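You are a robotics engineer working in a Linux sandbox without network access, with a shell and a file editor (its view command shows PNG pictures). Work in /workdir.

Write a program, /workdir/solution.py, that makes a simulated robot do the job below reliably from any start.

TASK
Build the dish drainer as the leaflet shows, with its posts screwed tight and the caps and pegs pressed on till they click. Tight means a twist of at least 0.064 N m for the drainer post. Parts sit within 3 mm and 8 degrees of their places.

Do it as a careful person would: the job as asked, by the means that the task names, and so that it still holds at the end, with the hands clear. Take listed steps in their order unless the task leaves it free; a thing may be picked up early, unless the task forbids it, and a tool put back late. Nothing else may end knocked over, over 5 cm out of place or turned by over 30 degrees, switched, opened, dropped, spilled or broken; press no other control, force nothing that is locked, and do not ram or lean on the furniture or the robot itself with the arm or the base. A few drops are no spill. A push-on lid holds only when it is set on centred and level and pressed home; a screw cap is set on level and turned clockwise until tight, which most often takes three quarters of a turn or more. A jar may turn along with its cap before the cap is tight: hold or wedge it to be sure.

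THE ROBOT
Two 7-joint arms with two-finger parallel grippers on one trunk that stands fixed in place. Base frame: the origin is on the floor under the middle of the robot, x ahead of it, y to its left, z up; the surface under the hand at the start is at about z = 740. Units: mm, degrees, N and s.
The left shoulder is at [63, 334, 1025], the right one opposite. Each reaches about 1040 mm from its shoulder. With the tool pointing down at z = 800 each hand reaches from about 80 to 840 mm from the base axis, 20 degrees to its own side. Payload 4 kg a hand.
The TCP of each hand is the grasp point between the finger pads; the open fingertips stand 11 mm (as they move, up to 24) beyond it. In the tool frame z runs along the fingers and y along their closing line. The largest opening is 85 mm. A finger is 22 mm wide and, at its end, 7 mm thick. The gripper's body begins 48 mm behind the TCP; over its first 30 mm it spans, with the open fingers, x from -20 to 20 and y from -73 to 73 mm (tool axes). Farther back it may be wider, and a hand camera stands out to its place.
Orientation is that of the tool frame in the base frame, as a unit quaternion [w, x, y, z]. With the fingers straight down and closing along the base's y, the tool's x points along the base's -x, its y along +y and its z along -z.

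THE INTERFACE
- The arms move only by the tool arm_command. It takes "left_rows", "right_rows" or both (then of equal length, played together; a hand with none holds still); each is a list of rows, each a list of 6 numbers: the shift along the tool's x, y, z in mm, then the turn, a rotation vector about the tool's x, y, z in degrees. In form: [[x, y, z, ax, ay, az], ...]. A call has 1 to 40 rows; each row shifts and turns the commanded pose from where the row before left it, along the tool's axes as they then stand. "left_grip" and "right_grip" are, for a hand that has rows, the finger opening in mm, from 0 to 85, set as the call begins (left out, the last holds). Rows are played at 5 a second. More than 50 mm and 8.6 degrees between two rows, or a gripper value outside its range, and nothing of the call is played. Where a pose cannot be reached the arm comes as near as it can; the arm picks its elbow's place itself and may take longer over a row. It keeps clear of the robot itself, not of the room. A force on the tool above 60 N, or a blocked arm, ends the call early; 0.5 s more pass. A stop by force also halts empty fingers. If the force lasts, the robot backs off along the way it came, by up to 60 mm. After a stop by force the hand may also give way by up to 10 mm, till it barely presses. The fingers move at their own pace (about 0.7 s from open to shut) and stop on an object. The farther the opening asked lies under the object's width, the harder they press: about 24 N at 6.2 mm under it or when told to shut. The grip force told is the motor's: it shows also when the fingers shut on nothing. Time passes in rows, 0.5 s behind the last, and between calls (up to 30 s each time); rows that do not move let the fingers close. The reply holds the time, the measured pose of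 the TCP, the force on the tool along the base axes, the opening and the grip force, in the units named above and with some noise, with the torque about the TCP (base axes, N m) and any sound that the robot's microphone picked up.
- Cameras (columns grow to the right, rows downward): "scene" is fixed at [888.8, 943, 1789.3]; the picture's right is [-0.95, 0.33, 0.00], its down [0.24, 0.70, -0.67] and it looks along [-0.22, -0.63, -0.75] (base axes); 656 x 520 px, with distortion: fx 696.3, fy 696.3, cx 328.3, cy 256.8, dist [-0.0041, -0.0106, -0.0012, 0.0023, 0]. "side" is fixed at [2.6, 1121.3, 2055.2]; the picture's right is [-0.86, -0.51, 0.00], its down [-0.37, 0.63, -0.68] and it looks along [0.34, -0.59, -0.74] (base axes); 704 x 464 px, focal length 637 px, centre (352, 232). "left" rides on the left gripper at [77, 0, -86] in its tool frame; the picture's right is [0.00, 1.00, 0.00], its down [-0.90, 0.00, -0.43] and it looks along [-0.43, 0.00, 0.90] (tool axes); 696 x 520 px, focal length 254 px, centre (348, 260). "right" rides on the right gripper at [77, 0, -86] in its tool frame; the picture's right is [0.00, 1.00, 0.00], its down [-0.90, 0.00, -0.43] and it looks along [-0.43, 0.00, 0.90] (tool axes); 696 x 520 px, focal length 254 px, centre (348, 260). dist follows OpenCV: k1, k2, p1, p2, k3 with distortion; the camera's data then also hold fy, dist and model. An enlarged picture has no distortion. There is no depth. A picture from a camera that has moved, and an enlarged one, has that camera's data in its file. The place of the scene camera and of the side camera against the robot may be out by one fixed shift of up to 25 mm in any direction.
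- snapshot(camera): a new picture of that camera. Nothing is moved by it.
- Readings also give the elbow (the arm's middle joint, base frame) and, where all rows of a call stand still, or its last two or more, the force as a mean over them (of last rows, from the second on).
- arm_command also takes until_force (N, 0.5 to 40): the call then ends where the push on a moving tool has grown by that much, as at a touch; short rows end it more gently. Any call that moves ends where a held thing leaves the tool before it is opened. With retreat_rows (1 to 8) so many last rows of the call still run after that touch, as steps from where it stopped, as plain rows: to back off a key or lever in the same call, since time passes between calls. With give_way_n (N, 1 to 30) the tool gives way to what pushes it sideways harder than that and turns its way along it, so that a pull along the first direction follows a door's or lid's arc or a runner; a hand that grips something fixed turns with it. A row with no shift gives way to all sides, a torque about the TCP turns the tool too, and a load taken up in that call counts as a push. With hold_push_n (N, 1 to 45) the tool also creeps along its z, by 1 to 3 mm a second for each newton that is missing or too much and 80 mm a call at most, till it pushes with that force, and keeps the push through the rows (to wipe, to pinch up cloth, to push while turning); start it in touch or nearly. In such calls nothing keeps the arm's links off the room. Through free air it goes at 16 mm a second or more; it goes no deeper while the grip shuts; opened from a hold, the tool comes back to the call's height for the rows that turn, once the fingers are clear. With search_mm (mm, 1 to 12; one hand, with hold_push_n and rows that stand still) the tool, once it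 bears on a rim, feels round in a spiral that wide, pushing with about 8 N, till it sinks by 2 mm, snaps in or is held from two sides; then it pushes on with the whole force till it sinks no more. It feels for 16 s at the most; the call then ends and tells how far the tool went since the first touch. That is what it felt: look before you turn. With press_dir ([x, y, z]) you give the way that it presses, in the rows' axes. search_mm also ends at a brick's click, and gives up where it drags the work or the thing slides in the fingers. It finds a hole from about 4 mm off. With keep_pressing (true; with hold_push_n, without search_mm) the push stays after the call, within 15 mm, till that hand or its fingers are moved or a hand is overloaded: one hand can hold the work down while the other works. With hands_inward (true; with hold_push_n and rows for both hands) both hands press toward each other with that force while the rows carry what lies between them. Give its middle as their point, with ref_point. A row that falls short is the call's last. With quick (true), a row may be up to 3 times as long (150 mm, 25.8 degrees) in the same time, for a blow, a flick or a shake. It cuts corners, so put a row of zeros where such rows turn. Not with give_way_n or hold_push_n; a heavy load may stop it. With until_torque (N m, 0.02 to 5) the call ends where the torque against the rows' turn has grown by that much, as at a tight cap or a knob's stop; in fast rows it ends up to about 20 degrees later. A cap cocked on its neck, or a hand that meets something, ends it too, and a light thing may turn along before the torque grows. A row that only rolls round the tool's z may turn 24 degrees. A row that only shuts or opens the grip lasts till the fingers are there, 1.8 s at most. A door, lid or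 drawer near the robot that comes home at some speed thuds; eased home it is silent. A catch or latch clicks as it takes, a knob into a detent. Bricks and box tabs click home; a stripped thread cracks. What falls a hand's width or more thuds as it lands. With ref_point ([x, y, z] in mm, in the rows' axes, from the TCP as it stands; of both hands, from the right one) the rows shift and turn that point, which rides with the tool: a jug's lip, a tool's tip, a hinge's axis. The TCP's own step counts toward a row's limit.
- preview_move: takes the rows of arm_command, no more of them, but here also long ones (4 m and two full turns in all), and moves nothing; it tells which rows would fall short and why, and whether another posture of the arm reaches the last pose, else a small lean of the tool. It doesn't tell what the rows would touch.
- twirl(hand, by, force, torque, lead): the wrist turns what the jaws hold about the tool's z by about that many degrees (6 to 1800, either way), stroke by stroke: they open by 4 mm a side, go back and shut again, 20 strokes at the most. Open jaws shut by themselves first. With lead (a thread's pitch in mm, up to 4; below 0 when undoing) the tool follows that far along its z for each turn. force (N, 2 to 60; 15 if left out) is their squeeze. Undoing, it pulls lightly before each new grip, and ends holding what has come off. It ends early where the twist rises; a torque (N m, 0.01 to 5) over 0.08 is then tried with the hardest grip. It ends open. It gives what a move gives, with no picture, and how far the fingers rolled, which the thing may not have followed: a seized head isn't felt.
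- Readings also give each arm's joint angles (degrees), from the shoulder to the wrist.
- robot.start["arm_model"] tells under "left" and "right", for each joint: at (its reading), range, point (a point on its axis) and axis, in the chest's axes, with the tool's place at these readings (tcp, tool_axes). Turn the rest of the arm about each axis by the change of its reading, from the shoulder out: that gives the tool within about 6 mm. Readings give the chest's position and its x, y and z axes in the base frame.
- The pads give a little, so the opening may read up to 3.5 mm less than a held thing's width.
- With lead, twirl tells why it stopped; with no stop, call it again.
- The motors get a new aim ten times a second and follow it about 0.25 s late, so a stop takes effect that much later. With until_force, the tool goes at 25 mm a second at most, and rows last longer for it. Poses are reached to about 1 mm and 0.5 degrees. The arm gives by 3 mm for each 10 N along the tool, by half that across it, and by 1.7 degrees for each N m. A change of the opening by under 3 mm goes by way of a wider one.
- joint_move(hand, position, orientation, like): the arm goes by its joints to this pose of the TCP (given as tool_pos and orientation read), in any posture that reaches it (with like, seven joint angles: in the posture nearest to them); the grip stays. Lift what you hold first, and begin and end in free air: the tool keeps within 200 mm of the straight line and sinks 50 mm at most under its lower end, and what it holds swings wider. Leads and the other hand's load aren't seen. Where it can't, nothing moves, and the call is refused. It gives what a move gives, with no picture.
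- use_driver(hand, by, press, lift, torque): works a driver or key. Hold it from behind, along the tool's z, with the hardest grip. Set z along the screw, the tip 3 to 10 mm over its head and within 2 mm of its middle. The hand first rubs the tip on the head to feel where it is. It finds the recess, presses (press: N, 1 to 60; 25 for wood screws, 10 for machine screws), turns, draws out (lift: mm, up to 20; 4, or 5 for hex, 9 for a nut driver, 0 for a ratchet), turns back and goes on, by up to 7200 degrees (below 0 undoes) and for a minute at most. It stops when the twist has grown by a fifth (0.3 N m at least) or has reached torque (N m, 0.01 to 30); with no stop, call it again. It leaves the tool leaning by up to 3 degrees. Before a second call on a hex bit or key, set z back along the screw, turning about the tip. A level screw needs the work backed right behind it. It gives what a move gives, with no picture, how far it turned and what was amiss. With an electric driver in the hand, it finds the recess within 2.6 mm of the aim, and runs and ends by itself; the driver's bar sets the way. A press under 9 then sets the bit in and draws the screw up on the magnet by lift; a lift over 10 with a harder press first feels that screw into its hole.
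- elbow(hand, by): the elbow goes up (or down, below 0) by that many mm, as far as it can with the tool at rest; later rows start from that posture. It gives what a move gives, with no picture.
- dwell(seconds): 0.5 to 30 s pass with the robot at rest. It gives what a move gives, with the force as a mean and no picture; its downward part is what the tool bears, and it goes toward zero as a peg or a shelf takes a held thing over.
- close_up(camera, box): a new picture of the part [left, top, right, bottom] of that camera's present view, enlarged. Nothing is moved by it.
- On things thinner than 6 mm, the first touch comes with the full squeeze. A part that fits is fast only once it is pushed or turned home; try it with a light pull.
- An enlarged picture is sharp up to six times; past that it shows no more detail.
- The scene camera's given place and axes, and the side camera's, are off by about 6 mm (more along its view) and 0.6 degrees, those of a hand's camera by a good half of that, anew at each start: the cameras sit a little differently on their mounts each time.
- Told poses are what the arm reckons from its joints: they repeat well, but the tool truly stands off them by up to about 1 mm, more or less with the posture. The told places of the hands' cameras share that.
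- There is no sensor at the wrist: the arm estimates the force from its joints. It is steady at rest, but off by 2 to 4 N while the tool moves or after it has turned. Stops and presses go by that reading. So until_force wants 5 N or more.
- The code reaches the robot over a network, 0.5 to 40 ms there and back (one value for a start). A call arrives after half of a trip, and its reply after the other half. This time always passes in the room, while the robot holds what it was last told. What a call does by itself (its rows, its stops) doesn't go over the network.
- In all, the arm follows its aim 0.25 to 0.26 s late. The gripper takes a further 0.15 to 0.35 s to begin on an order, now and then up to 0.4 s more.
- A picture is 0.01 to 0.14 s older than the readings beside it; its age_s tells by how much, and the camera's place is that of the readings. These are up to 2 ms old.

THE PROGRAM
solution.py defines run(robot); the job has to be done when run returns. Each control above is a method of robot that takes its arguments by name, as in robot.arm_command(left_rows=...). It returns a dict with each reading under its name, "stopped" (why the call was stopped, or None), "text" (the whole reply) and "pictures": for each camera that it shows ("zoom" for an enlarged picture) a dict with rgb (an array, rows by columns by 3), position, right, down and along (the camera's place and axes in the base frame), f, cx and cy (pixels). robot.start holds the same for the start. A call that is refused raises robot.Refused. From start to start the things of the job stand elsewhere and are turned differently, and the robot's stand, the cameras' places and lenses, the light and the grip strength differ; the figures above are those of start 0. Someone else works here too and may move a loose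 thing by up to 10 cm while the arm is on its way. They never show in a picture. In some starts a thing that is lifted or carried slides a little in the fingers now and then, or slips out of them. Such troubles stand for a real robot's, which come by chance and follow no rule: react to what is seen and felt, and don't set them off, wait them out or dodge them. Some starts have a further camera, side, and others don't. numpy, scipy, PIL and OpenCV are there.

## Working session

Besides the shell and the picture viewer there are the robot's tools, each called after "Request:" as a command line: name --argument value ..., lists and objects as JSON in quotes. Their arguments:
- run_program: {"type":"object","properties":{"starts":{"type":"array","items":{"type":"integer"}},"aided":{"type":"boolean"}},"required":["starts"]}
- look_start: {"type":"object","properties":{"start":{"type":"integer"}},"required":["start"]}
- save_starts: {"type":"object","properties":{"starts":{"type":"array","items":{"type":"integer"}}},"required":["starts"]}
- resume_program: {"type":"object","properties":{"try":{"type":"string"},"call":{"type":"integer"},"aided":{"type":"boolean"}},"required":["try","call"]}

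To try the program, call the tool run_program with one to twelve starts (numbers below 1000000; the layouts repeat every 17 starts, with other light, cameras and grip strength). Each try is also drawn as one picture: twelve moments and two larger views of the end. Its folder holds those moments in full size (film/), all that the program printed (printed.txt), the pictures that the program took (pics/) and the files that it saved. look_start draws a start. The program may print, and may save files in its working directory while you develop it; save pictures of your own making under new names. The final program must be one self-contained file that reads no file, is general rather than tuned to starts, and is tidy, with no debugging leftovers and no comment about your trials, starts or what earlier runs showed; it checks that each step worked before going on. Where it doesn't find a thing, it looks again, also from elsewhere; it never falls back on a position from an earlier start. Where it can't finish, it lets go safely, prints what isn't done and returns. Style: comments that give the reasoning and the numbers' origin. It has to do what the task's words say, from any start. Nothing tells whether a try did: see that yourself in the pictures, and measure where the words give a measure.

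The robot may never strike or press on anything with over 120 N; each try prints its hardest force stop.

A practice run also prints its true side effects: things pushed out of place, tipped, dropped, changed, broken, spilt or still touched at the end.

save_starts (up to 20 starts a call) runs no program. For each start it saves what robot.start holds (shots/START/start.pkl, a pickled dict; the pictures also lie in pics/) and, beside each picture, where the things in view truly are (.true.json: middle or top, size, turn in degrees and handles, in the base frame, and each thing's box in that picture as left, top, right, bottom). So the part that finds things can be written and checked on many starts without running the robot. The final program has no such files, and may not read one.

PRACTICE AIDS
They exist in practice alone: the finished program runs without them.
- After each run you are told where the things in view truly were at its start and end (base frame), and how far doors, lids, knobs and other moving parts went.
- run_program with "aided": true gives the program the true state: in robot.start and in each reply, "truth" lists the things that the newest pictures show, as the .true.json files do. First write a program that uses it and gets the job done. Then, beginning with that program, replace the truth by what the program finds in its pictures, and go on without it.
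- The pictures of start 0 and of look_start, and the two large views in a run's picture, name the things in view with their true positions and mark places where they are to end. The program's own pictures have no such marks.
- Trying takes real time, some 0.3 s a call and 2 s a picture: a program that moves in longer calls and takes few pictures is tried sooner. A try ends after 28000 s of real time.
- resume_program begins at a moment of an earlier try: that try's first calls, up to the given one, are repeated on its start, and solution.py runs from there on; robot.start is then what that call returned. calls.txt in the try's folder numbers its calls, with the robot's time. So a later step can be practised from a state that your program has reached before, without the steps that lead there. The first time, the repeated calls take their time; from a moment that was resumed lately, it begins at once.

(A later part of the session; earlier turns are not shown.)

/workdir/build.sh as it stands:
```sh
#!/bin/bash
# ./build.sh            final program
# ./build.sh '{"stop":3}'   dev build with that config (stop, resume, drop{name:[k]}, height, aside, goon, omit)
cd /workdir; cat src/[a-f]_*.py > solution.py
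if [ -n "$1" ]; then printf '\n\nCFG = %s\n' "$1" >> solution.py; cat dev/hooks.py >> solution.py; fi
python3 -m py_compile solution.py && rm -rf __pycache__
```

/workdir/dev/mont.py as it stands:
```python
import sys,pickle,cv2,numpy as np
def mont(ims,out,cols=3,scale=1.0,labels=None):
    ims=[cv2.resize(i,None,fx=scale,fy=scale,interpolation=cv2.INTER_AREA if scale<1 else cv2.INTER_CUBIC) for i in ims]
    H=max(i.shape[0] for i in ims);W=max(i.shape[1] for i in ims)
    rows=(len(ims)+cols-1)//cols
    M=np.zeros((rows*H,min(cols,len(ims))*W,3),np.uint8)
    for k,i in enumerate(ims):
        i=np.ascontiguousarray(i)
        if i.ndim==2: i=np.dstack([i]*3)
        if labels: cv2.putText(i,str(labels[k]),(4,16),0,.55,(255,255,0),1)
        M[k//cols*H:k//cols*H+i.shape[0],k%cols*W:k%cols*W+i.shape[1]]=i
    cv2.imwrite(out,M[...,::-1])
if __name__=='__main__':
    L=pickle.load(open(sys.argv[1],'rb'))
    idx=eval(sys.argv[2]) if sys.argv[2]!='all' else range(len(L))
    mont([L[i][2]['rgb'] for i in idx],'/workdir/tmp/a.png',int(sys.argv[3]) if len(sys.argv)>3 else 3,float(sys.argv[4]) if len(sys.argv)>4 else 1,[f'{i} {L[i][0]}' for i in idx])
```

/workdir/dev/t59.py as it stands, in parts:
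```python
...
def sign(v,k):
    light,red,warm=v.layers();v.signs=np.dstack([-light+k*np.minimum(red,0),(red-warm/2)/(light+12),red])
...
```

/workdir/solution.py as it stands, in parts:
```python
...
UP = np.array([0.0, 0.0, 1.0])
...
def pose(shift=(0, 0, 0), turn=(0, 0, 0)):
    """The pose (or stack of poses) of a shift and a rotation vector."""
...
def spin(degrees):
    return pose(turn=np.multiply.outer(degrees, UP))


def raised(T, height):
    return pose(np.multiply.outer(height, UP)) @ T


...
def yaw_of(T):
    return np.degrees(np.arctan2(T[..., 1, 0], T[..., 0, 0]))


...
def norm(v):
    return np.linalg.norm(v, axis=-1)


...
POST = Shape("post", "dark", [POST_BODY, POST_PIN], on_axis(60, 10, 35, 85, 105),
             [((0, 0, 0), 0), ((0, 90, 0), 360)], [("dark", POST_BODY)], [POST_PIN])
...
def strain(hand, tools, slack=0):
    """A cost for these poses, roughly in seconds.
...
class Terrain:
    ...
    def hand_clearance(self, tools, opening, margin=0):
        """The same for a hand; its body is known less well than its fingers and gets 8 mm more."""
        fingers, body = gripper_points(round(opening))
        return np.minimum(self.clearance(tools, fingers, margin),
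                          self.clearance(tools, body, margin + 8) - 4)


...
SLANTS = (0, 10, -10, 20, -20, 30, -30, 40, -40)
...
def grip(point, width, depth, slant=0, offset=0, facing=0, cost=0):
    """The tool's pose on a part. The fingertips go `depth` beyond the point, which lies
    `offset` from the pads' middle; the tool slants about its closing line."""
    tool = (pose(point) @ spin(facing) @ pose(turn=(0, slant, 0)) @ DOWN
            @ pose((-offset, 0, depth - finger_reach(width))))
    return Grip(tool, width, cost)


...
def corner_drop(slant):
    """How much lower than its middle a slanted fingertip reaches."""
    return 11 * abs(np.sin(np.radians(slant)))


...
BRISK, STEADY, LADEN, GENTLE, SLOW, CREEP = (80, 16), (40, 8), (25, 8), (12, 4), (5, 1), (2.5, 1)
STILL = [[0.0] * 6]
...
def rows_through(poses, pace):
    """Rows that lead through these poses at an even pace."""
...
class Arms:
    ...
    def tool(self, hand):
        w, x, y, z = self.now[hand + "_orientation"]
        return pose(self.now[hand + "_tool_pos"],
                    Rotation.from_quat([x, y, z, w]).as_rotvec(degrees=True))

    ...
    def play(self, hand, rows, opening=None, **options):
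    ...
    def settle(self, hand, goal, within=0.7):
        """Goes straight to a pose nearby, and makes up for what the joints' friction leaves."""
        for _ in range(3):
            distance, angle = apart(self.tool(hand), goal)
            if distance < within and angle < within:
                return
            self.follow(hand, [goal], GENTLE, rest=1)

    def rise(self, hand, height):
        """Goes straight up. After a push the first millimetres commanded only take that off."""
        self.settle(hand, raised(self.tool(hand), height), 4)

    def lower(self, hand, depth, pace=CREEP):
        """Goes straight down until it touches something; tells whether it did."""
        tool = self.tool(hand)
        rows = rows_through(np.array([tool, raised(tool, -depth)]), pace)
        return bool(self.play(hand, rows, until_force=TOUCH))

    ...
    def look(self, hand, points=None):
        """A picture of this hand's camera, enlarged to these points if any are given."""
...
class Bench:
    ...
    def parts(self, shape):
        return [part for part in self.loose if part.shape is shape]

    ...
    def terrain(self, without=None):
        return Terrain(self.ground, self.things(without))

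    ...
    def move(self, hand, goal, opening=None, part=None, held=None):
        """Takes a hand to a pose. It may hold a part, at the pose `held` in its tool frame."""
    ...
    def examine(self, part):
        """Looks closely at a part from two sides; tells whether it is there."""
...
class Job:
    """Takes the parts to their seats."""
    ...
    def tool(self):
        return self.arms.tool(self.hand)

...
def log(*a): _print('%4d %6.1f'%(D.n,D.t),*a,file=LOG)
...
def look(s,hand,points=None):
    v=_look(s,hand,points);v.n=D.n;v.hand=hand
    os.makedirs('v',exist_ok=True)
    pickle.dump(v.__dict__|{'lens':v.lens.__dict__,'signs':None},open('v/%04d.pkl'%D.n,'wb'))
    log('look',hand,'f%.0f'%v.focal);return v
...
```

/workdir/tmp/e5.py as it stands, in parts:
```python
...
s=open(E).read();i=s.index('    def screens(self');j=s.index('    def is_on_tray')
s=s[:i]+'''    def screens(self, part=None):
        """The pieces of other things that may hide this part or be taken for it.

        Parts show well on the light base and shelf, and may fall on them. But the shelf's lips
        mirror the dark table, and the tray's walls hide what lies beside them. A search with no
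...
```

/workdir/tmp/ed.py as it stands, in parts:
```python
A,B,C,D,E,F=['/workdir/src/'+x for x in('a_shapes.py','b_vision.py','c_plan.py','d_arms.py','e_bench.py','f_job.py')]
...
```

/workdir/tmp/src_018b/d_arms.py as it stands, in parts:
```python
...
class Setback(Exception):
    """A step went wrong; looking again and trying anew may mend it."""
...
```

View /workdir/tmp/a.png

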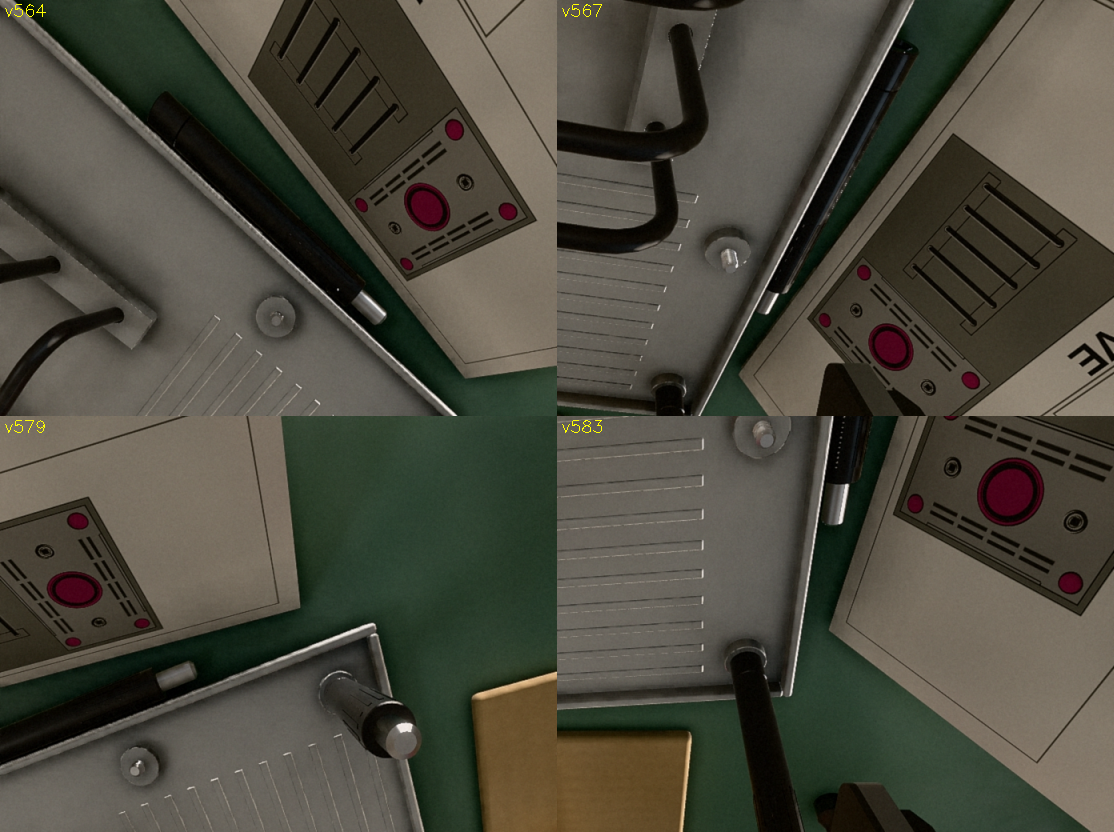

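```bash
cd /workdir; for f in runs/*/log.txt; do n=$(grep -c "PRINT Setback.*\(left the tool\|not in the fingers\)" $f); d=$(grep -c " DROP " $f); if [ $n -gt 0 ] || [ $d -gt 0 ]; then echo "== $f real $n injected $d  $(grep -h 'PRINT \(The dish\|Not done\)' $f | cut -c14-70)"; awk '/ DROP |PRINT Setback.*(left the tool|not in the fingers)/{print "   " substr($0,1,110); w=1} w&&/> examine True/{print "      " substr($0,14,100)} w&&/> plan/{print "      " substr($0,14,70); w=0}' $f; fi; done 2>&1 | cut -c1-150 | head -220
```

```text
== runs/014_start20/log.txt real 2 injected 0  
    213  274.9 PRINT Setback: the left hand stopped in row 2 (left hand): the held thing left the tool; the comma
    213  274.9 PRINT Setback: the hoop is not in the fingers.
== runs/014_start33/log.txt real 2 injected 0  
    259  342.1 PRINT Setback: the post is not in the fingers.
    259  342.1 PRINT Setback: the post is not in the fingers.
== runs/015_start23/log.txt real 1 injected 0  RINT Not done: cap 1, cap 2, cap 3, cap 4, peg 1, peg 2, 
    402  564.3 PRINT Setback: the left hand stopped in row 9 (left hand): the held thing left the tool; the comma
       > examine True post c[474.9 255.4 812. ] lean 0 yaw -2 
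       > examine True post c[474.9 255.7 812. ] lean 0 yaw -3 
       > plan ('left', np.float64(1.5), True, '[474.9 255.7 859. ] y-138 t[-
== runs/015_start31/log.txt real 1 injected 0  RINT Not done: hoop 5, post 1, post 2, post 3, post 4, sh
    189  243.8 PRINT Setback: the left hand stopped in row 8 (left hand): the held thing left the tool; the comma
       > examine True hoop c[489.7  15.3 805. ] lean 22 yaw -1 
       > examine True hoop c[456.1 273.9 788.7] lean 0 yaw 0 
       > plan ('left', np.float64(4.6), True, '[456.1 273.9 836.5] y-180 t[-
== runs/016_start18/log.txt real 6 injected 6  RINT The dish drainer is built.
    124  179.1 DROP hoop at [517.1 -85.2 884.3]
       > examine True hoop c[513.6 -86.1 787. ] lean 3 yaw 2 
       > examine True hoop c[513.3 -85.9 791.6] lean 4 yaw 2 
       > examine True hoop c[512.  -85.6 802. ] lean 7 yaw -178 
       > examine True hoop c[512.  -85.5 801.7] lean 7 yaw -178 
       > examine True hoop c[512.3 -85.8 801.8] lean 7 yaw -178 
       > plan ('left', np.float64(5.8), True, '[506.8 -87.8 849.3] y-178 t[ 
    269  321.1 DROP hoop at [518.2   6.7 864.1]
       > examine True hoop c[517.5   6.5 791.9] lean 0 yaw -0 
       > examine True hoop c[517.6   6.9 792. ] lean 0 yaw -0 
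       > examine True post c[650.1 102.8 812. ] lean 0 yaw 1 
       > plan ('left', np.float64(4.5), True, '[647.  102.7 858.4] y-179 t[ 
    377  486.6 DROP post at [ 613.8 -154.   916.7]
       > examine True post c[ 683.6 -269.3  804.8] lean 47 yaw -102 
       > examine True post c[648.3 212.8 812. ] lean 0 yaw 2 
       > plan ('left', np.float64(7.7), True, '[645.3 212.7 858.4] y-178 t[ 
    618  857.9 DROP shelf at [ 514.  -223.4  921.4]
       > examine True shelf c[ 515.2 -225.4  897.5] lean 0 yaw 90 
       > examine True cap c[ 372.7 -161.8  750.9] lean 0 yaw 0 
       > plan ('right', np.float64(3.0), True, '[ 366.6 -158.3  769.4] y-30 
    910 1382.3 DROP cap at [ 400.7 -216.3  898.8]
       > examine True cap c[489.5 332.6 750.9] lean 0 yaw 1 
       > plan ('left', np.float64(6.0), True, '[484.4 337.5 769.4] y-44 t[-1
   1154 1672.7 PRINT Setback: the right hand stopped in row 1 (right hand): the held thing left the tool; the com
       > examine True cap c[593.3 385.8 750.9] lean 0 yaw -1 
       > plan ('left', np.float64(10.8), True, '[585.5 393.8 769.3] y134 t[-
   1792 2473.7 PRINT Setback: the right hand stopped in row 2 (right hand): the held thing left the tool; the com
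   1793 2474.8 PRINT Setback: the right hand stopped in row 1 (right hand): the held thing left the tool; the com
       > examine True peg c[445.8 -94.  782.7] lean 48 yaw 158 
       > examine True peg c[434.4 -83.8 795.9] lean 0 yaw -1 
       > examine True peg c[385.8 -66.7 778.1] lean 72 yaw -61 
       > plan ('left', np.float64(12.3), 'RESCUE', '[371.  -59.6 790. ] y-54
   1915 2638.0 DROP cup at [ 560.9 -350.1  894.8]
       > examine True cup c[ 557.7 -220.5  767.7] lean 84 yaw 114 
       > examine True cup c[ 557.6 -220.4  767.7] lean 84 yaw 117 
       > plan ('left', np.float64(13.6), True, '[ 569.4 -179.4  781.7] y-106
   1960 2691.5 PRINT Setback: the left hand stopped in row 3 (left hand): the held thing left the tool; the comma
       > examine True cup c[ 653.2 -257.9  768. ] lean 84 yaw 48 
       > examine True cup c[ 653.2 -257.9  768. ] lean 84 yaw 54 
       > plan ('right', np.float64(5.8), '[616.6 -55.1 764.6] [-44.2  76.5  
   2021 2778.4 PRINT Setback: the left hand stopped in row 3 (left hand): the held thing left the tool; the comma
       > examine True cup c[657.2  11.1 767.8] lean 84 yaw 13 
       > examine True cup c[656.9  10.  767.8] lean 84 yaw 91 
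       > plan ('left', np.float64(29.0), True, '[662.8  16.9 775.3] y33 t[-2
   2047 2817.7 PRINT Setback: the cup is not in the fingers.
       > examine True cup c[656.6   9.1 768.4] lean 86 yaw 2 
       > examine True cup c[656.7   9.3 768.2] lean 85 yaw 30 
       > plan ('left', np.float64(33.2), True, '[662.8  16.2 775.6] y33 t[-2
== runs/016_start23/log.txt real 1 injected 8  RINT The dish drainer is built.
    156  228.7 DROP hoop at [405.8 297.6 867.1]
       > examine True hoop c[404.4 297.5 788.7] lean 0 yaw 0 
       > examine True hoop c[404.8 339.1 788.7] lean 0 yaw -0 
       > plan ('left', np.float64(3.8), True, '[404.8 339.1 836.5] y180 t[0.
    278  354.7 DROP hoop at [405.4 297.4 894. ]
       > examine True hoop c[447.9 229.3 749.7] lean 97 yaw -17 
       > examine True hoop c[449.1 228.7 752.9] lean 102 yaw -17 
       > plan ('right', np.float64(12.8), '[ 662.  -438.7  742.9] [  0.  127
    434  591.9 DROP post at [525.1 311.6 890.6]
       > examine True post c[592.3 317.4 751.9] lean 96 yaw 14 
       > examine True post c[524.6 366.7 812. ] lean 0 yaw 1 
       > plan ('left', np.float64(2.3), True, '[524.6 366.7 859. ] y-134 t[-
    594  860.3 PRINT Setback: the right hand stopped in row 3 (right hand): the held thing left the tool; the com
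       > examine True post c[592.9 324.1 752. ] lean 96 yaw 19 
       > examine True post c[592.6 324.2 751.9] lean 96 yaw 27 
       > plan ('left', np.float64(5.6), 'RESCUE', '[586.5 324.4 770.6] y178 
   1012 1367.6 DROP shelf at [434.5 -72.4 921. ]
       > examine True shelf c[435.4 -71.2 880.2] lean 0 yaw 89 
       > examine True shelf c[435.5 -71.1 880.6] lean 0 yaw 89 
       > examine True cap c[231.8 323.4 751.5] lean 4 yaw -1 
       > plan ('left', np.float64(5.2), True, '[239.8 323.  769.6] y170 t[ 1
   1124 1568.4 DROP cap at [232.8 323.6 835.4]
       > examine True cap c[578.8 422.  750.9] lean 0 yaw -2 
       > plan ('left', np.float64(5.6), True, '[585.  425.3 769.4] y-152 t[-
   1485 2019.7 DROP cap at [353.8 116.3 824.9]
       > examine True cap c[375.6  98.1 767. ] lean 37 yaw 4 
       > examine True cap c[376.   97.6 766.8] lean 41 yaw 7 
       > plan ('left', np.float64(14.2), 'RESCUE', '[362.7  95.4 785.1] y-39
   1994 2681.0 DROP peg at [ 444.2 -423.3  888.4]
       > examine True peg c[ 433.5 -371.2  783.4] lean 0 yaw -4 
       > examine True peg c[ 433.1 -371.8  783.4] lean 0 yaw -4 
       > plan ('right', np.float64(1.6), True, '[ 433.1 -371.8  805. ] y-154
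   2108 2821.6 DROP cup at [ 348.7 -223.7  897. ]
       > examine True cup c[ 377.1 -118.   784.2] lean 92 yaw -173 
       > examine True cup c[ 377.8 -118.1  783.7] lean 92 yaw -179 
       > examine True cup c[ 378.1 -119.2  784.5] lean 92 yaw -180 
       > examine True cup c[ 377.5 -117.9  783.4] lean 92 yaw 178 
       > examine True cup c[ 377.6 -117.7  783.3] lean 92 yaw -180 
       > examine True cup c[ 377.7 -118.8  784.1] lean 92 yaw 177 
       > examine True cup c[ 377.3 -117.6  783.2] lean 92 yaw 180 
       > examine True cup c[ 377.8 -118.4  783.9] lean 92 yaw -123 
       > examine True cup c[ 377.9 -119.2  784.2] lean 92 yaw -52 
       > examine True cup c[ 377.3 -118.4  784.3] lean 92 yaw -30 
== runs/016_start31/log.txt real 4 injected 5  RINT The dish drainer is built.
     92  147.0 PRINT Setback: the left hand stopped in row 1 (left hand): the held thing left the tool; the comma
       > examine True hoop c[480.4 110.1 757.2] lean 78 yaw 152 
       > examine True hoop c[455.8 151.2 788.7] lean 7 yaw -0 
       > plan ('left', np.float64(4.2), True, '[455.8 157.3 836.1] y180 t[-7
    149  213.6 DROP hoop at [487.8   1.5 894.2]
       > examine True hoop c[478.2 -61.5 762.3] lean 79 yaw -5 
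       > examine True hoop c[477.8 -61.5 762.7] lean 80 yaw -5 
       > plan ('right', np.float64(14.0), '[316.   30.7 742.9] [90.  0.  0.]
    410  521.9 PRINT Setback: the hoop is not in the fingers.
       > examine True hoop c[317.2 -23.  740.2] lean 86 yaw -14 
       > examine True hoop c[317.  -22.9 740.7] lean 87 yaw -14 
       > examine True hoop c[317.2 -23.  740.7] lean 86 yaw -14 
       > examine True post c[575.6 106.8 812. ] lean 0 yaw 2 
       > plan ('left', np.float64(2.3), True, '[574.4 107.8 858.8] y137 t[-7
    571  761.8 DROP post at [578.8 -68.7 916.3]
       > examine True post c[ 558.7 -270.8  764.4] lean 109 yaw -11 
       > examine True post c[575.9 161.6 812. ] lean 0 yaw -0 
       > plan ('right', np.float64(3.6), True, '[574.5 160.9 858.8] y-150 t[
    639  846.0 PRINT Setback: the left hand stopped in row 14 (left hand): the held thing left the tool; the comm
       > examine True post c[578.9 -69.  812. ] lean 0 yaw -1 
       > examine True post c[578.6 -69.1 815. ] lean 0 yaw 1 
       > plan ('left', np.float64(1.1), True, '[578.6 -69.1 861.9] y121 t[0.
    747 1019.8 DROP post at [576.2 162.5 890.6]
       > examine True post c[643.1 173.5 751.8] lean 96 yaw -169 
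       > examine True post c[643.4 173.8 751.9] lean 96 yaw -168 
       > plan ('left', np.float64(14.2), '[778.  194.6 747. ] [-90.7  52.4  
   1042 1430.8 DROP shelf at [ 558.5 -342.2  876.9]
       > examine True shelf c[ 541.2 -309.2  771.3] lean 5 yaw 61 
       > examine True shelf c[ 541.2 -309.2  772.2] lean 6 yaw 60 
       > plan ('right', np.float64(1.3), True, '[ 510.3 -365.2  785.8] y151 
   1324 1892.6 DROP cap at [419.1 -36.7 863.8]
       > examine True cap c[400.5 -35.4 761.5] lean 90 yaw 163 
       > examine True cap c[400.5 -35.4 761.2] lean 91 yaw -38 
       > examine True cap c[400.2 -36.1 761.4] lean 90 yaw -19 
       > examine True cap c[400.2 -36.2 761.4] lean 90 yaw -9 
       > examine True cap c[640.1 210.3 748.2] lean 111 yaw -147 
       > examine True cap c[639.9 210.7 749.8] lean 91 yaw -154 
       > examine True cap c[605.8 254.5 758.9] lean 0 yaw -2 
       > plan ('left', np.float64(3.1), True, '[603.5 256.9 776.5] y133 t[-7
   1404 1986.5 PRINT Setback: the left hand stopped in row 10 (left hand): the held thing left the tool; the comm
       > examine True cap c[539.6  93.6 752.3] lean 69 yaw 103 
       > examine True cap c[525.3 287.2 759.4] lean 3 yaw -2 
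       > plan ('left', np.float64(12.7), True, '[539.5 283.8 777.5] y164 t[ 
== runs/016_start50/log.txt real 2 injected 6  
    128  179.6 DROP hoop at [506.8 248.3 840.3]
       > examine True hoop c[505.6 248.2 788.7] lean 0 yaw 0 
       > examine True hoop c[505.  289.8 788.7] lean 0 yaw 0 
       > plan ('left', np.float64(3.7), True, '[505.  289.8 836.5] y-180 t[-
    186  241.1 PRINT Setback: the left hand stopped in row 7 (left hand): the held thing left the tool; the comma
       > examine True hoop c[535.7  94.4 876.2] lean 90 yaw -90 
       > examine True hoop c[535.1 287.5 757.5] lean 81 yaw 23 
       > examine True hoop c[535.2 287.9 758.2] lean 80 yaw 23 
       > examine True hoop c[504.2 374.6 788.7] lean 0 yaw -0 
       > plan ('left', np.float64(4.5), True, '[504.2 374.6 836.5] y180 t[0.
    311  377.7 DROP hoop at [535.9 136.8 895.9]
       > examine True hoop c[516.  126.6 760.3] lean 86 yaw 136 
       > examine True hoop c[516.2 126.8 760.4] lean 86 yaw 136 
       > plan ('left', np.float64(15.0), '[817.2 291.7 742.9] [ 52.4 -90.7 -
    467  609.8 DROP post at [624.7 225.3 916. ]
       > examine True post c[624.4 159.3 801.4] lean 0 yaw -1 
       > examine True post c[624.3 158.2 804. ] lean 0 yaw -1 
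       > plan ('left', np.float64(3.8), True, '[621.4 159.1 850.4] y164 t[ -
    577  784.1 PRINT Setback: the left hand stopped in row 9 (left hand): the held thing left the tool; the comma
       > examine True post c[574.  211.2 812. ] lean 0 yaw -1 
       > examine True post c[573.8 210.8 812. ] lean 0 yaw -1 
       > plan ('left', np.float64(1.5), True, '[573.8 210.8 859. ] y-151 t[-
    678  943.5 DROP post at [625.3 373.  863.4]
       > examine True post c[625.1 373.2 812. ] lean 0 yaw -0 
       > examine True post c[625.1 373.1 812. ] lean 0 yaw -0 
       > plan ('left', np.float64(2.5), True, '[623.6 372.7 858.8] y-165 t[ 
    779 1107.6 DROP shelf at [ 525.9 -178.8  915.4]
       > examine True cap c[460.7 155.1 750. ] lean 88 yaw -103 
       > plan ('right', np.float64(12.6), '[337.1  56.  749.8] [ 0. 90.  0.]
   1137 1741.8 DROP cap at [431.9 131.3 862.6]
       > examine True cap c[356.9  -5.6 750.9] lean 0 yaw -1 
       > plan ('right', np.float64(1.6), True, '[356.9  -5.6 766.8] y-91 t[-
== runs/017_start2/log.txt real 2 injected 1  RINT Not done: hoop 5, post 1, post 2, post 3, post 4, sh
    133  188.6 PRINT Setback: the left hand stopped in row 5 (left hand): the held thing left the tool; the comma
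       > examine True hoop c[429.3 337.6 787.6] lean 0 yaw -1 
       > examine True hoop c[430.2 379.8 788.3] lean 0 yaw -0 
       > plan ('left', np.float64(3.7), True, '[430.2 379.8 836. ] y180 t[0.
    155  216.1 PRINT Setback: the right hand stopped in row 3 (left hand): the held thing left the tool; the comm
       > examine True hoop c[430.6 377.9 788.3] lean 5 yaw -0 
       > examine True hoop c[430.  421.8 787.6] lean 0 yaw -0 
       > plan ('left', np.float64(4.0), True, '[430.  421.8 835.4] y180 t[0.
    249  326.9 DROP hoop at [294.9 175.4 827.9]
       > examine True hoop c[430.8 377.2 788.5] lean 4 yaw -0 
       > plan ('left', np.float64(4.3), True, '[430.6 374.1 836.2] y180 t[ 4
== runs/017_start5/log.txt real 0 injected 6  RINT The dish drainer is built.
    263  331.7 DROP post at [415.9  -8.9 860.7]
       > examine True post c[407.4 -15.8 816.2] lean 0 yaw -55 
       > examine True post c[407.4 -15.5 816.2] lean 0 yaw -54 
       > plan ('left', np.float64(0.8), True, '[407.2 -15.4 863.2] y-156 t[-
    364  487.9 DROP post at [511.4 -41.1 875.4]
       > examine True post c[507.5 -16.6 771.3] lean 79 yaw -94 
       > examine True post c[507.7 -16.5 770.8] lean 79 yaw -94 
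       > plan ('left', np.float64(18.0), True, '[509.2   4.6 792.4] y-94 t[-
    530  780.2 DROP post at [538.7 235.7 867.3]
       > examine True post c[491.3 137.2 766.5] lean 80 yaw 25 
       > examine True post c[491.6 137.4 766.3] lean 79 yaw 25 
       > plan ('left', np.float64(21.2), True, '[471.5 128.1 790.5] y-155 t[
    632  938.3 DROP shelf at [ 530.4 -286.4  868.7]
       > examine True shelf c[ 531.2 -259.5  799.2] lean 28 yaw -92 
       > examine True shelf c[ 531.1 -259.6  799.1] lean 28 yaw -92 
       > plan ('right', np.float64(3.6), True, '[ 536.  -322.4  820.7] y178 
    800 1169.7 DROP cap at [311.  208.8 804.5]
       > examine True cap c[314.3 205.6 759. ] lean 0 yaw -168 
       > examine True cap c[314.7 205.8 759. ] lean 0 yaw 118 
       > plan ('left', np.float64(2.8), True, '[314.7 202.6 776.6] y89 t[10.
    929 1337.3 DROP peg at [ 422.9 -597.2  825. ]
```

```bash
cd /workdir; cat dev/lib.py; cat tmp/ed.py; cat > dev/exp1.py <<'EOF'


def build(s):
    b,arms=s.bench,s.arms;D.skip=0
    part=b.parts(POST)[0];s.part=part
    log(b.examine(part),part.centre)
    hand='right'
    def drag(along,across,force,spot):
        axis=part.pose[:3,2]*(1,1,0);axis=axis/norm(axis)*np.sign(axis[1]);side=np.cross(axis,UP)
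        top=part.centre+spot*axis+7*UP
        ter=b.terrain(part)
        opts=[(o,f,sl) for o in (0,2,4,6) for f in (0,90,180,270) for sl in SLANTS]
        tools=np.array([pose(top+o*side)@spin(np.degrees(np.arctan2(axis[1],axis[0]))+f)@grip(UP*corner_drop(sl),0,0,sl).tool for o,f,sl in opts])
        sh=pose(along*axis+across*side)
        c=strain(hand,tools)+np.where(np.minimum(ter.hand_clearance(tools,0),ter.hand_clearance(sh@tools,0))<0,np.inf,0)+np.array([o[0] for o in opts])/3
        log('options',[(opts[k],round(c[k],1)) for k in np.argsort(c)[:6]])
        first=tools[c.argmin()]
        b.move(hand,raised(first,40),0);arms.settle(hand,raised(first,20),1);arms.lower(hand,23)
        log('touch at',s.tool[2,3]-first[2,3]);first=arms.tool(hand);log('touch',first[:3,3]-tools[c.argmin()][:3,3])
        down=(first[:3,:3].T@-UP).tolist()
        arms.look(hand)
        arms.play(hand,STILL*2+rows_through(np.array([first,sh@first]),SLOW if abs(along)>20 else CREEP)+STILL*2,hold_push_n=force,press_dir=down)
        arms.look(hand)
        arms.rise(hand,45);old=part.centre;part.pose=sh@part.pose
        log('RESULT',b.examine(part),part.centre,'moved',(part.centre-old)@axis,(part.centre-old)@side,'yaw',yaw_of(part.pose))
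    drag(50,0,8,0)
    drag(0,10,8,0)
    drag(50,0,5,0)
    drag(0,12,5,0)
    return []
Job.build=build
EOF
./build.sh '{"resume":"/workdir/runs/018_start44/state0558.gz"}'; cat dev/exp1.py >> solution.py; python3 -m py_compile solution.py
```

```text
import pickle,json,time,sys,glob,gzip,os
for f in sorted(glob.glob('/workdir/src/[a-f]_*.py')): exec(compile(open(f).read(),f,'exec'))
sys.path.insert(0,'/workdir/dev')
from mont import mont
np.set_printoptions(precision=2,suppress=True,linewidth=170)
SH={s.name:s for s in (BASE,HOOP,POST,CAP,PEG,CUP,SHELF,LEAFLET)}
def rdir(run): return sorted(glob.glob(f'/workdir/runs/{run}*'))[0]
def getv(run,n):
    d=pickle.load(open(f'{rdir(run)}/v/{n:04d}.pkl','rb'));v=View.__new__(View);v.__dict__=d
    l=Lens();l.__dict__=d['lens'];v.lens=l;resign(v);return v
def getf(run,k):
    F=pickle.load(open(f'{rdir(run)}/f/{k:04d}.pkl','rb'));V=[]
    for n,told,extra,err in F['views']:
        v=getv(run,n);v.told=told;v.hand_pieces=v.hand_pieces[:len(v.hand_pieces)]+list(extra);v.lens.error=err;V.append(v)
    F['views']=V;F['shape']=SH.get(F['shape']) or Shape('x','dark',[TRAY],marks=F['marks'],screens=F.get('screens',()));F['known']=[k.astype(float) for k in F['known']];return F
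def draw(view,items,known=(),mask=True):
    im=view.rgb.copy()
    if mask:
        for c in cv2.findContours(view.fingers,cv2.RETR_LIST,cv2.CHAIN_APPROX_NONE)[0]: cv2.drawContours(im,[c],-1,(0,120,255),1)
    for shape,T in items:
        line=outline(shape,T,view,known)
        if len(line.points)<2: continue
        e,ok=find_edges(view,line,T,1.2)
        for u,k in zip(view.project(moved(T,line.points)),ok): cv2.circle(im,tuple(int(round(v)) for v in u),1,(0,255,0) if k else (255,255,0),-1)
    return im
def truth(s):
    D={}
    for f in glob.glob(f'/workdir/shots/{s%17}/pics/*.true.json'):
        for t in json.load(open(f))['things']: D[(t['name'],tuple(t['centre']))]=t
    return list(D.values())
def getbench(run,n=None):
    f=sorted(glob.glob(rdir(run)+'/state*.gz'))[0] if n is None else f'{rdir(run)}/state{n:04d}.gz'
    S=pickle.load(gzip.open(f));b=Bench(None);b.table,b.ground,b.base,b.leaflet=S['table'],S['ground'],S['base'],S['leaflet']
    b.loose=[Part(SH[n],T) for n,T in S['loose']];b.fitted=[(SH[n],T) for n,T in S['fitted']];b.S=S;return b
def survey_views(run):
    b=getbench(run);V=[]
    for f in sorted(glob.glob(rdir(run)+'/v/*.pkl')):
        n=int(os.path.basename(f)[:4])
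        if n>b.S['n']: break
        v=getv(run,n);v.lens.__dict__.update(b.S['lenses'][v.hand]);V.append(v)
    return b,V
RUNS14=['014_start17','014_start20','014_start24','014_start33']
def resign(v):
    light,red,warm=v.layers();v.signs=np.dstack([2.5*np.minimum(red,0)-light,(red-warm/2)/(light+12),red])
A,B,C,D,E,F=['/workdir/src/'+x for x in('a_shapes.py','b_vision.py','c_plan.py','d_arms.py','e_bench.py','f_job.py')]
def sub(f,a,b,n=1):
    s=open(f).read();assert s.count(a)==n,(f,a,s.count(a));open(f,'w').write(s.replace(a,b))
```

Request:
resume_program --try "018_start44" --call 558

```text
start 44: the program ran to its end; ended at 950 s after 82 calls; force stops 0; side effects: none; picture: runs/022_start44/film.png
truly, at the start (base frame, mm): drainer base middle [614.0, -124.0, 753.0], turned -86.0 degrees; plate hoop middle [555.0, 274.0, 789.0], turned -90.0 degrees; plate hoop middle [555.0, 232.0, 789.0], turned -90.0 degrees; plate hoop middle [555.0, 190.0, 789.0], turned -90.0 degrees; plate hoop middle [555.0, 148.0, 789.0], turned -90.0 degrees; plate hoop middle [555.0, 106.0, 789.0], turned -90.0 degrees; drainer shelf middle [681.0, -541.0, 759.0], turned -23.0 degrees; cutlery cup middle [402.0, -411.0, 783.0], turned 75.0 degrees; drainer post middle [675.0, 272.0, 812.0], turned -90.0 degrees; ball cap middle [565.0, 395.0, 751.0], turned 129.0 degrees; drainer post middle [675.0, 217.0, 812.0], turned -90.0 degrees; ball cap middle [660.0, 404.0, 751.0], turned 143.0 degrees; drainer post middle [675.0, 162.0, 812.0], turned -90.0 degrees; ball cap middle [441.0, -2.0, 751.0], turned 142.0 degrees; drainer post middle [675.0, 107.0, 812.0], turned -90.0 degrees; ball cap middle [708.0, 162.0, 759.0], turned -72.0 degrees
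truly, at the end (base frame, mm): drainer base middle [614.0, -127.0, 753.0], turned -85.0 degrees; plate hoop middle [613.0, -110.0, 793.0], turned -85.0 degrees; plate hoop middle [611.0, -82.0, 793.0], turned -86.0 degrees; plate hoop middle [609.0, -51.0, 793.0], turned -86.0 degrees; plate hoop middle [606.0, -20.0, 793.0], turned -86.0 degrees; plate hoop middle [604.0, 8.0, 793.0], turned -85.0 degrees; drainer shelf middle [681.0, -541.0, 759.0], turned -23.0 degrees; cutlery cup middle [402.0, -411.0, 783.0], turned 75.0 degrees; drainer post middle [530.0, -174.0, 822.0], turned -132.0 degrees; ball cap middle [565.0, 395.0, 751.0], turned 129.0 degrees; drainer post middle [713.0, -257.0, 822.0], turned -106.0 degrees; ball cap middle [660.0, 404.0, 751.0], turned 143.0 degrees; drainer post middle [755.0, -93.0, 747.0], turned -1.0 degrees; ball cap middle [441.0, -2.0, 751.0], turned 142.0 degrees; drainer post middle [538.0, -271.0, 822.0], turned -134.0 degrees; ball cap middle [708.0, 162.0, 759.0], turned -72.0 degrees
The dish drainer is built.
end t 950 real 1566 calls 640
```

```bash
cd /workdir; grep -v "move/\|travel\|look \|go_and" runs/022_start44/log.txt | cut -c1-260
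```

```text
   0    0.0 CFG {'resume': '/workdir/runs/018_start44/state0558.gz'}
 567  856.0   fit#1 examine post [564, 567] a0.88 n94 c [ 734.1 -132.9  741.2] lean 88.6 d [ 2.1  1.4 -5.7] [-1.3 -0.8  0.7]
 567  856.0   > examine True post c[ 734.1 -132.9  748.6] lean 89 yaw 95 
 567  856.0 True [ 734.1 -132.9  748.6]
 567  856.0 options [((6, 90, 20), np.float64(3.0)), ((0, 0, 0), np.float64(inf)), ((0, 0, -10), np.float64(inf)), ((0, 0, 10), np.float64(inf)), ((0, 0, -20), np.float64(inf)), ((0, 0, 30), np.float64(inf))]
 572  862.6 r settle/drag 3  [ 732.1 -133.8  802. ] y-175 t[  2. -20.] F [1.5, 3.0, -3.6] w 0.0 33.2 j7 -15 ey -219 j1 20 
 573  865.1 r lower/drag 10  [ 732.3 -133.9  778.8] y-175 t[  2. -20.] F [-1.6, 1.4, 0.7] w 0.0 33.1 j7 -15 ey -215 j1 20 
 573  865.1 touch at 237.9230675100912
 573  865.1 touch [ 0.3 -0.8 -2.9]
 575  868.7 r drag/build 15 {'hold_push_n': 8} [730.2 -84.4 767.5] y-175 t[  2. -20.] F [2.1, -1.5, 5.1] w 0.0 31.0 j7 -20 ey -181 j1 25 
 577  870.2 r settle/rise 5  [728.  -84.3 809.3] y-175 t[  2. -20.] F [-1.8, -0.8, 1.1] w 0.0 33.0 j7 -19 ey -187 j1 26 
 584  876.0   fit#2 examine post [581, 584] a0.04 n6 c [719.9 -85.  749.6] lean 88.3 d [-9.8 -2.   1. ] [-0.3  0.1  2.6]
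 584  876.0   find post True [581, 584] 5s a0.98 n92 c[755.6 -98.1 747.4] lean 89 | a0.97 n91 c[756.1 -80.  747.1] lean 90 | a0.86 n55 c[753.7 -75.6 777.8] lean 128 | a0.82 n52 c[753.4 -93.4 776.2] lean 52 | a0.44 n48 c[658.  -40.5 760.6] lean 93
 584  876.0   > examine True post c[755.6 -98.1 747.6] lean 89 yaw 89 
 584  876.0 RESULT True [755.6 -98.1 747.6] moved 32.77317060279482 24.499262434803228 yaw 88.53012062092728
 584  876.0 options [((0, 0, 0), np.float64(inf)), ((0, 0, 10), np.float64(inf)), ((0, 0, -10), np.float64(inf)), ((0, 0, 20), np.float64(inf)), ((0, 0, -20), np.float64(inf)), ((0, 0, 30), np.float64(inf))]
 587  887.8 r settle/drag 3  [ 753.  -100.1  818.1] y89 t[ 0. -0.] F [0.4, -2.2, 3.5] w 0.0 29.5 j7 -109 ey -197 j1 20 !! right hand out of reach, approached as far as the arm can: row 1 (row 1: joint 4 at its end (1 is at the shoulder); short by 10.0 mm and 1
 588  889.0 r settle/drag 3  [754.6 -98.2 798.3] y89 t[ 0. -0.] F [0.0, 0.1, 1.7] w 0.0 29.2 j7 -109 ey -196 j1 20 
 589  890.2 r settle/drag 2  [754.6 -98.2 798.5] y89 t[ 0. -0.] F [0.4, 0.1, 1.4] w 0.0 29.7 j7 -109 ey -196 j1 20 
 590  892.7 r lower/drag 10  [755.1 -98.4 777.3] y89 t[-0. -0.] F [0.0, 0.1, 4.2] w 0.0 30.3 j7 -110 ey -196 j1 20 
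 590  892.7 touch at 241.28335613733577
 590  892.7 touch [-0.5 -0.3 -1.1]
 592  894.1 r drag/build 9 {'hold_push_n': 8} [758.1 -98.7 777.5] y89 t[-0. -1.] F [-2.3, -0.9, 7.0] w 0.0 29.9 j7 -110 ey -195 j1 21 !! right hand out of reach, approached as far as the arm can: row 4 (row 4: joint 4 at its end (1 is at the shoulder); short b
 594  895.4 r settle/rise 5  [755.6 -98.5 783.8] y89 t[-0. -0.] F [-0.7, -2.5, 0.5] w 0.0 29.4 j7 -110 ey -195 j1 21 !! right hand out of reach, approached as far as the arm can: row 2 (row 2: joint 4 at its end (1 is at the shoulder); short by 12.0 mm and 0.0
 595  897.0 r settle/rise 5  [ 755.6 -100.1  821.9] y89 t[ 0. -1.] F [0.1, -1.0, 0.5] w 0.0 29.3 j7 -109 ey -196 j1 21 
 602  902.8   fit#3 examine post [599, 602] a0.00 n0 c [765.6 -98.3 747.6] lean 89.4 d [0. 0. 0.] [0. 0. 0.]
 602  902.8   find post True [599, 602] 3s a0.98 n94 c[757.7 -98.  749.1] lean 88 | a0.97 n94 c[758.3 -81.3 748. ] lean 91 | a0.78 n54 c[ 759.2 -110.9  772.4] lean 136 | a0.79 n45 c[759.7 -89.5 772.8] lean 148 | a0.80 n42 c[ 760.6 -104.9  787.6] lean 27 | a0.7
 602  902.8   > examine True post c[757.7 -98.  749.6] lean 88 yaw 89 
 602  902.8 RESULT True [757.7 -98.  749.6] moved 0.14084245020210456 2.0248579001552782 yaw 88.56126419165108
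 602  902.8 options [((0, 0, 0), np.float64(inf)), ((0, 0, 10), np.float64(inf)), ((0, 0, -10), np.float64(inf)), ((0, 0, 20), np.float64(inf)), ((0, 0, -20), np.float64(inf)), ((0, 0, 30), np.float64(inf))]
 605  911.3 r settle/drag 4  [755.7 -99.6 800.3] y88 t[ 0. -0.] F [0.1, -0.2, 0.1] w 0.0 32.2 j7 -109 ey -195 j1 20 
 606  912.0 r settle/drag 2  [755.7 -99.5 800.5] y88 t[ 0. -0.] F [-0.2, -0.1, 0.2] w 0.0 32.5 j7 -109 ey -195 j1 20 !! right hand out of reach, approached as far as the arm can: row 1 (row 1: joint 4 at its end (1 is at the shoulder); short by 5.0 mm and 1.0 
 607  913.1 r settle/drag 2  [755.7 -98.7 799.4] y89 t[-0. -0.] F [-1.2, -1.3, 1.1] w 0.0 32.3 j7 -109 ey -192 j1 21 
 608  915.8 r lower/drag 10  [756.6 -98.6 777.5] y89 t[-0. -0.] F [0.9, 0.0, 0.4] w 0.0 31.9 j7 -110 ey -196 j1 21 
 608  915.8 touch at 239.30482993953467
 608  915.8 touch [-1.1 -0.6 -2.9]
 610  917.1 r drag/build 15 {'hold_push_n': 5} [756.3 -93.7 777.2] y89 t[-0. -1.] F [-0.3, -1.3, 3.6] w 0.0 31.0 j7 -110 ey -188 j1 22 !! right hand out of reach, approached as far as the arm can: row 4 (row 4: joint 4 at its end (1 is at the shoulder); short 
 612  918.1 r settle/rise 5  [754.6 -92.7 783.7] y89 t[-0. -0.] F [-1.0, -0.4, -2.0] w 0.0 32.4 j7 -110 ey -192 j1 21 !! right hand out of reach, approached as far as the arm can: row 2 (row 2: joint 4 at its end (1 is at the shoulder); short by 12.0 mm and 0.
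 613  919.4 r settle/rise 5  [754.6 -93.8 812.3] y89 t[-0. -1.] F [1.1, 0.2, -0.8] w 0.0 31.9 j7 -110 ey -192 j1 21 !! right hand out of reach, approached as far as the arm can: row 4 (row 4: joint 4 at its end (1 is at the shoulder); short by 10.0 mm and 0.0 
 614  920.5 r settle/rise 2  [753.7 -95.  822.2] y89 t[-0. -1.] F [1.5, -0.6, -1.9] w 0.0 32.2 j7 -110 ey -193 j1 21 
 621  926.4   fit#4 examine post [618, 621] a0.63 n62 c [756.7 -57.8 746.7] lean 90.3 d [-2.2 -9.8 -2.9] [ 2.6 -0.   0.6]
 621  926.4   find post True [618, 621] 4s a0.99 n113 c[755.9 -93.7 746.7] lean 90 | a0.99 n112 c[756.3 -75.7 746.9] lean 90 | a0.88 n69 c[757.7 -62.  775.7] lean 135 | a0.80 n74 c[757.  -67.8 760.1] lean 122 | a0.72 n59 c[756.4 -96.6 762.1] lean 127 | a0.68 n
 621  926.4   > examine True post c[755.9 -93.7 747.2] lean 90 yaw -91 
 621  926.4 RESULT True [755.9 -93.7 747.2] moved 4.281391781428436 -1.8297066867035847 yaw -91.10301223697458
 621  926.4 options [((0, 0, 0), np.float64(inf)), ((0, 0, 10), np.float64(inf)), ((0, 0, -10), np.float64(inf)), ((0, 0, 20), np.float64(inf)), ((0, 0, -20), np.float64(inf)), ((0, 0, 30), np.float64(inf))]
 624  934.9 r settle/drag 4  [754.  -94.5 798.3] y89 t[ 0. -0.] F [2.5, 1.6, -0.2] w 0.0 32.5 j7 -110 ey -194 j1 21 
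 625  935.6 r settle/drag 2  [754.1 -94.5 798.7] y89 t[-0. -0.] F [2.1, 1.3, -0.3] w 0.0 32.4 j7 -110 ey -194 j1 21 !! right hand out of reach, approached as far as the arm can: row 1 (row 1: joint 4 at its end (1 is at the shoulder); short by 4.0 mm and 1.0 d
 626  936.7 r settle/drag 2  [754.  -94.5 797.6] y89 t[ 0. -0.] F [0.6, 1.2, -0.3] w 0.0 32.9 j7 -109 ey -196 j1 20 
 627  939.2 r lower/drag 10  [755.6 -94.1 777.1] y89 t[ 0. -0.] F [-0.5, 1.2, 4.2] w 0.0 31.1 j7 -110 ey -194 j1 21 
 627  939.2 touch at 241.7949288690238
 627  939.2 touch [-0.3 -0.4 -0.9]
 629  940.4 r drag/build 9 {'hold_push_n': 5} [756.1 -94.1 777.1] y89 t[ 0. -0.] F [-1.6, 0.4, 5.5] w 0.0 31.1 j7 -109 ey -191 j1 21 !! right hand out of reach, approached as far as the arm can: row 3 (row 3: joint 4 at its end (1 is at the shoulder); short by
 631  941.5 r settle/rise 5  [754.8 -94.4 795.7] y89 t[ 1. -0.] F [1.6, -0.3, -1.2] w 0.0 33.0 j7 -110 ey -195 j1 21 !! right hand out of reach, approached as far as the arm can: row 3 (row 3: joint 4 at its end (1 is at the shoulder); short by 12.0 mm and 0.0
 632  942.6 r settle/rise 4  [754.1 -94.4 813.2] y89 t[ 1. -1.] F [1.6, 1.2, -0.7] w 0.0 33.4 j7 -110 ey -196 j1 20 !! right hand out of reach, approached as far as the arm can: row 3 (row 3: joint 4 at its end (1 is at the shoulder); short by 9.0 mm and 0.0 d
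 633  943.3 r settle/rise 2  [753.7 -94.6 817.6] y89 t[ 1. -1.] F [2.4, 0.5, -1.3] w 0.0 33.1 j7 -110 ey -197 j1 20 !! right hand out of reach, approached as far as the arm can: row 1 (row 1: joint 4 at its end (1 is at the shoulder); short by 5.0 mm and 1.0 d
 640  950.1   fit#5 examine post [637, 640] a0.00 n0 c [767.9 -93.9 747.2] lean 90.3 d [0. 0. 0.] [-0.  0. -0.]
 640  950.1   find post True [637, 640] 4s a0.98 n83 c[755.3 -93.6 747.6] lean 90 | a0.96 n82 c[755.6 -75.4 747.3] lean 91 | a0.91 n42 c[758.3 -66.3 775.5] lean 131 | a0.79 n37 c[758.1 -82.9 775.8] lean 141 | a0.66 n41 c[ 757.6 -107.4  776.9] lean 140 | a0.59 
 640  950.1   > examine True post c[755.3 -93.6 747.6] lean 90 yaw 89 
 640  950.1 RESULT True [755.3 -93.6 747.6] moved 0.04970719045156564 -0.6304727459601136 yaw 88.87200838988909
 640  950.1 PRINT The dish drainer is built.
 640  950.1 PRINT end t 950 real 1566 calls 640
```

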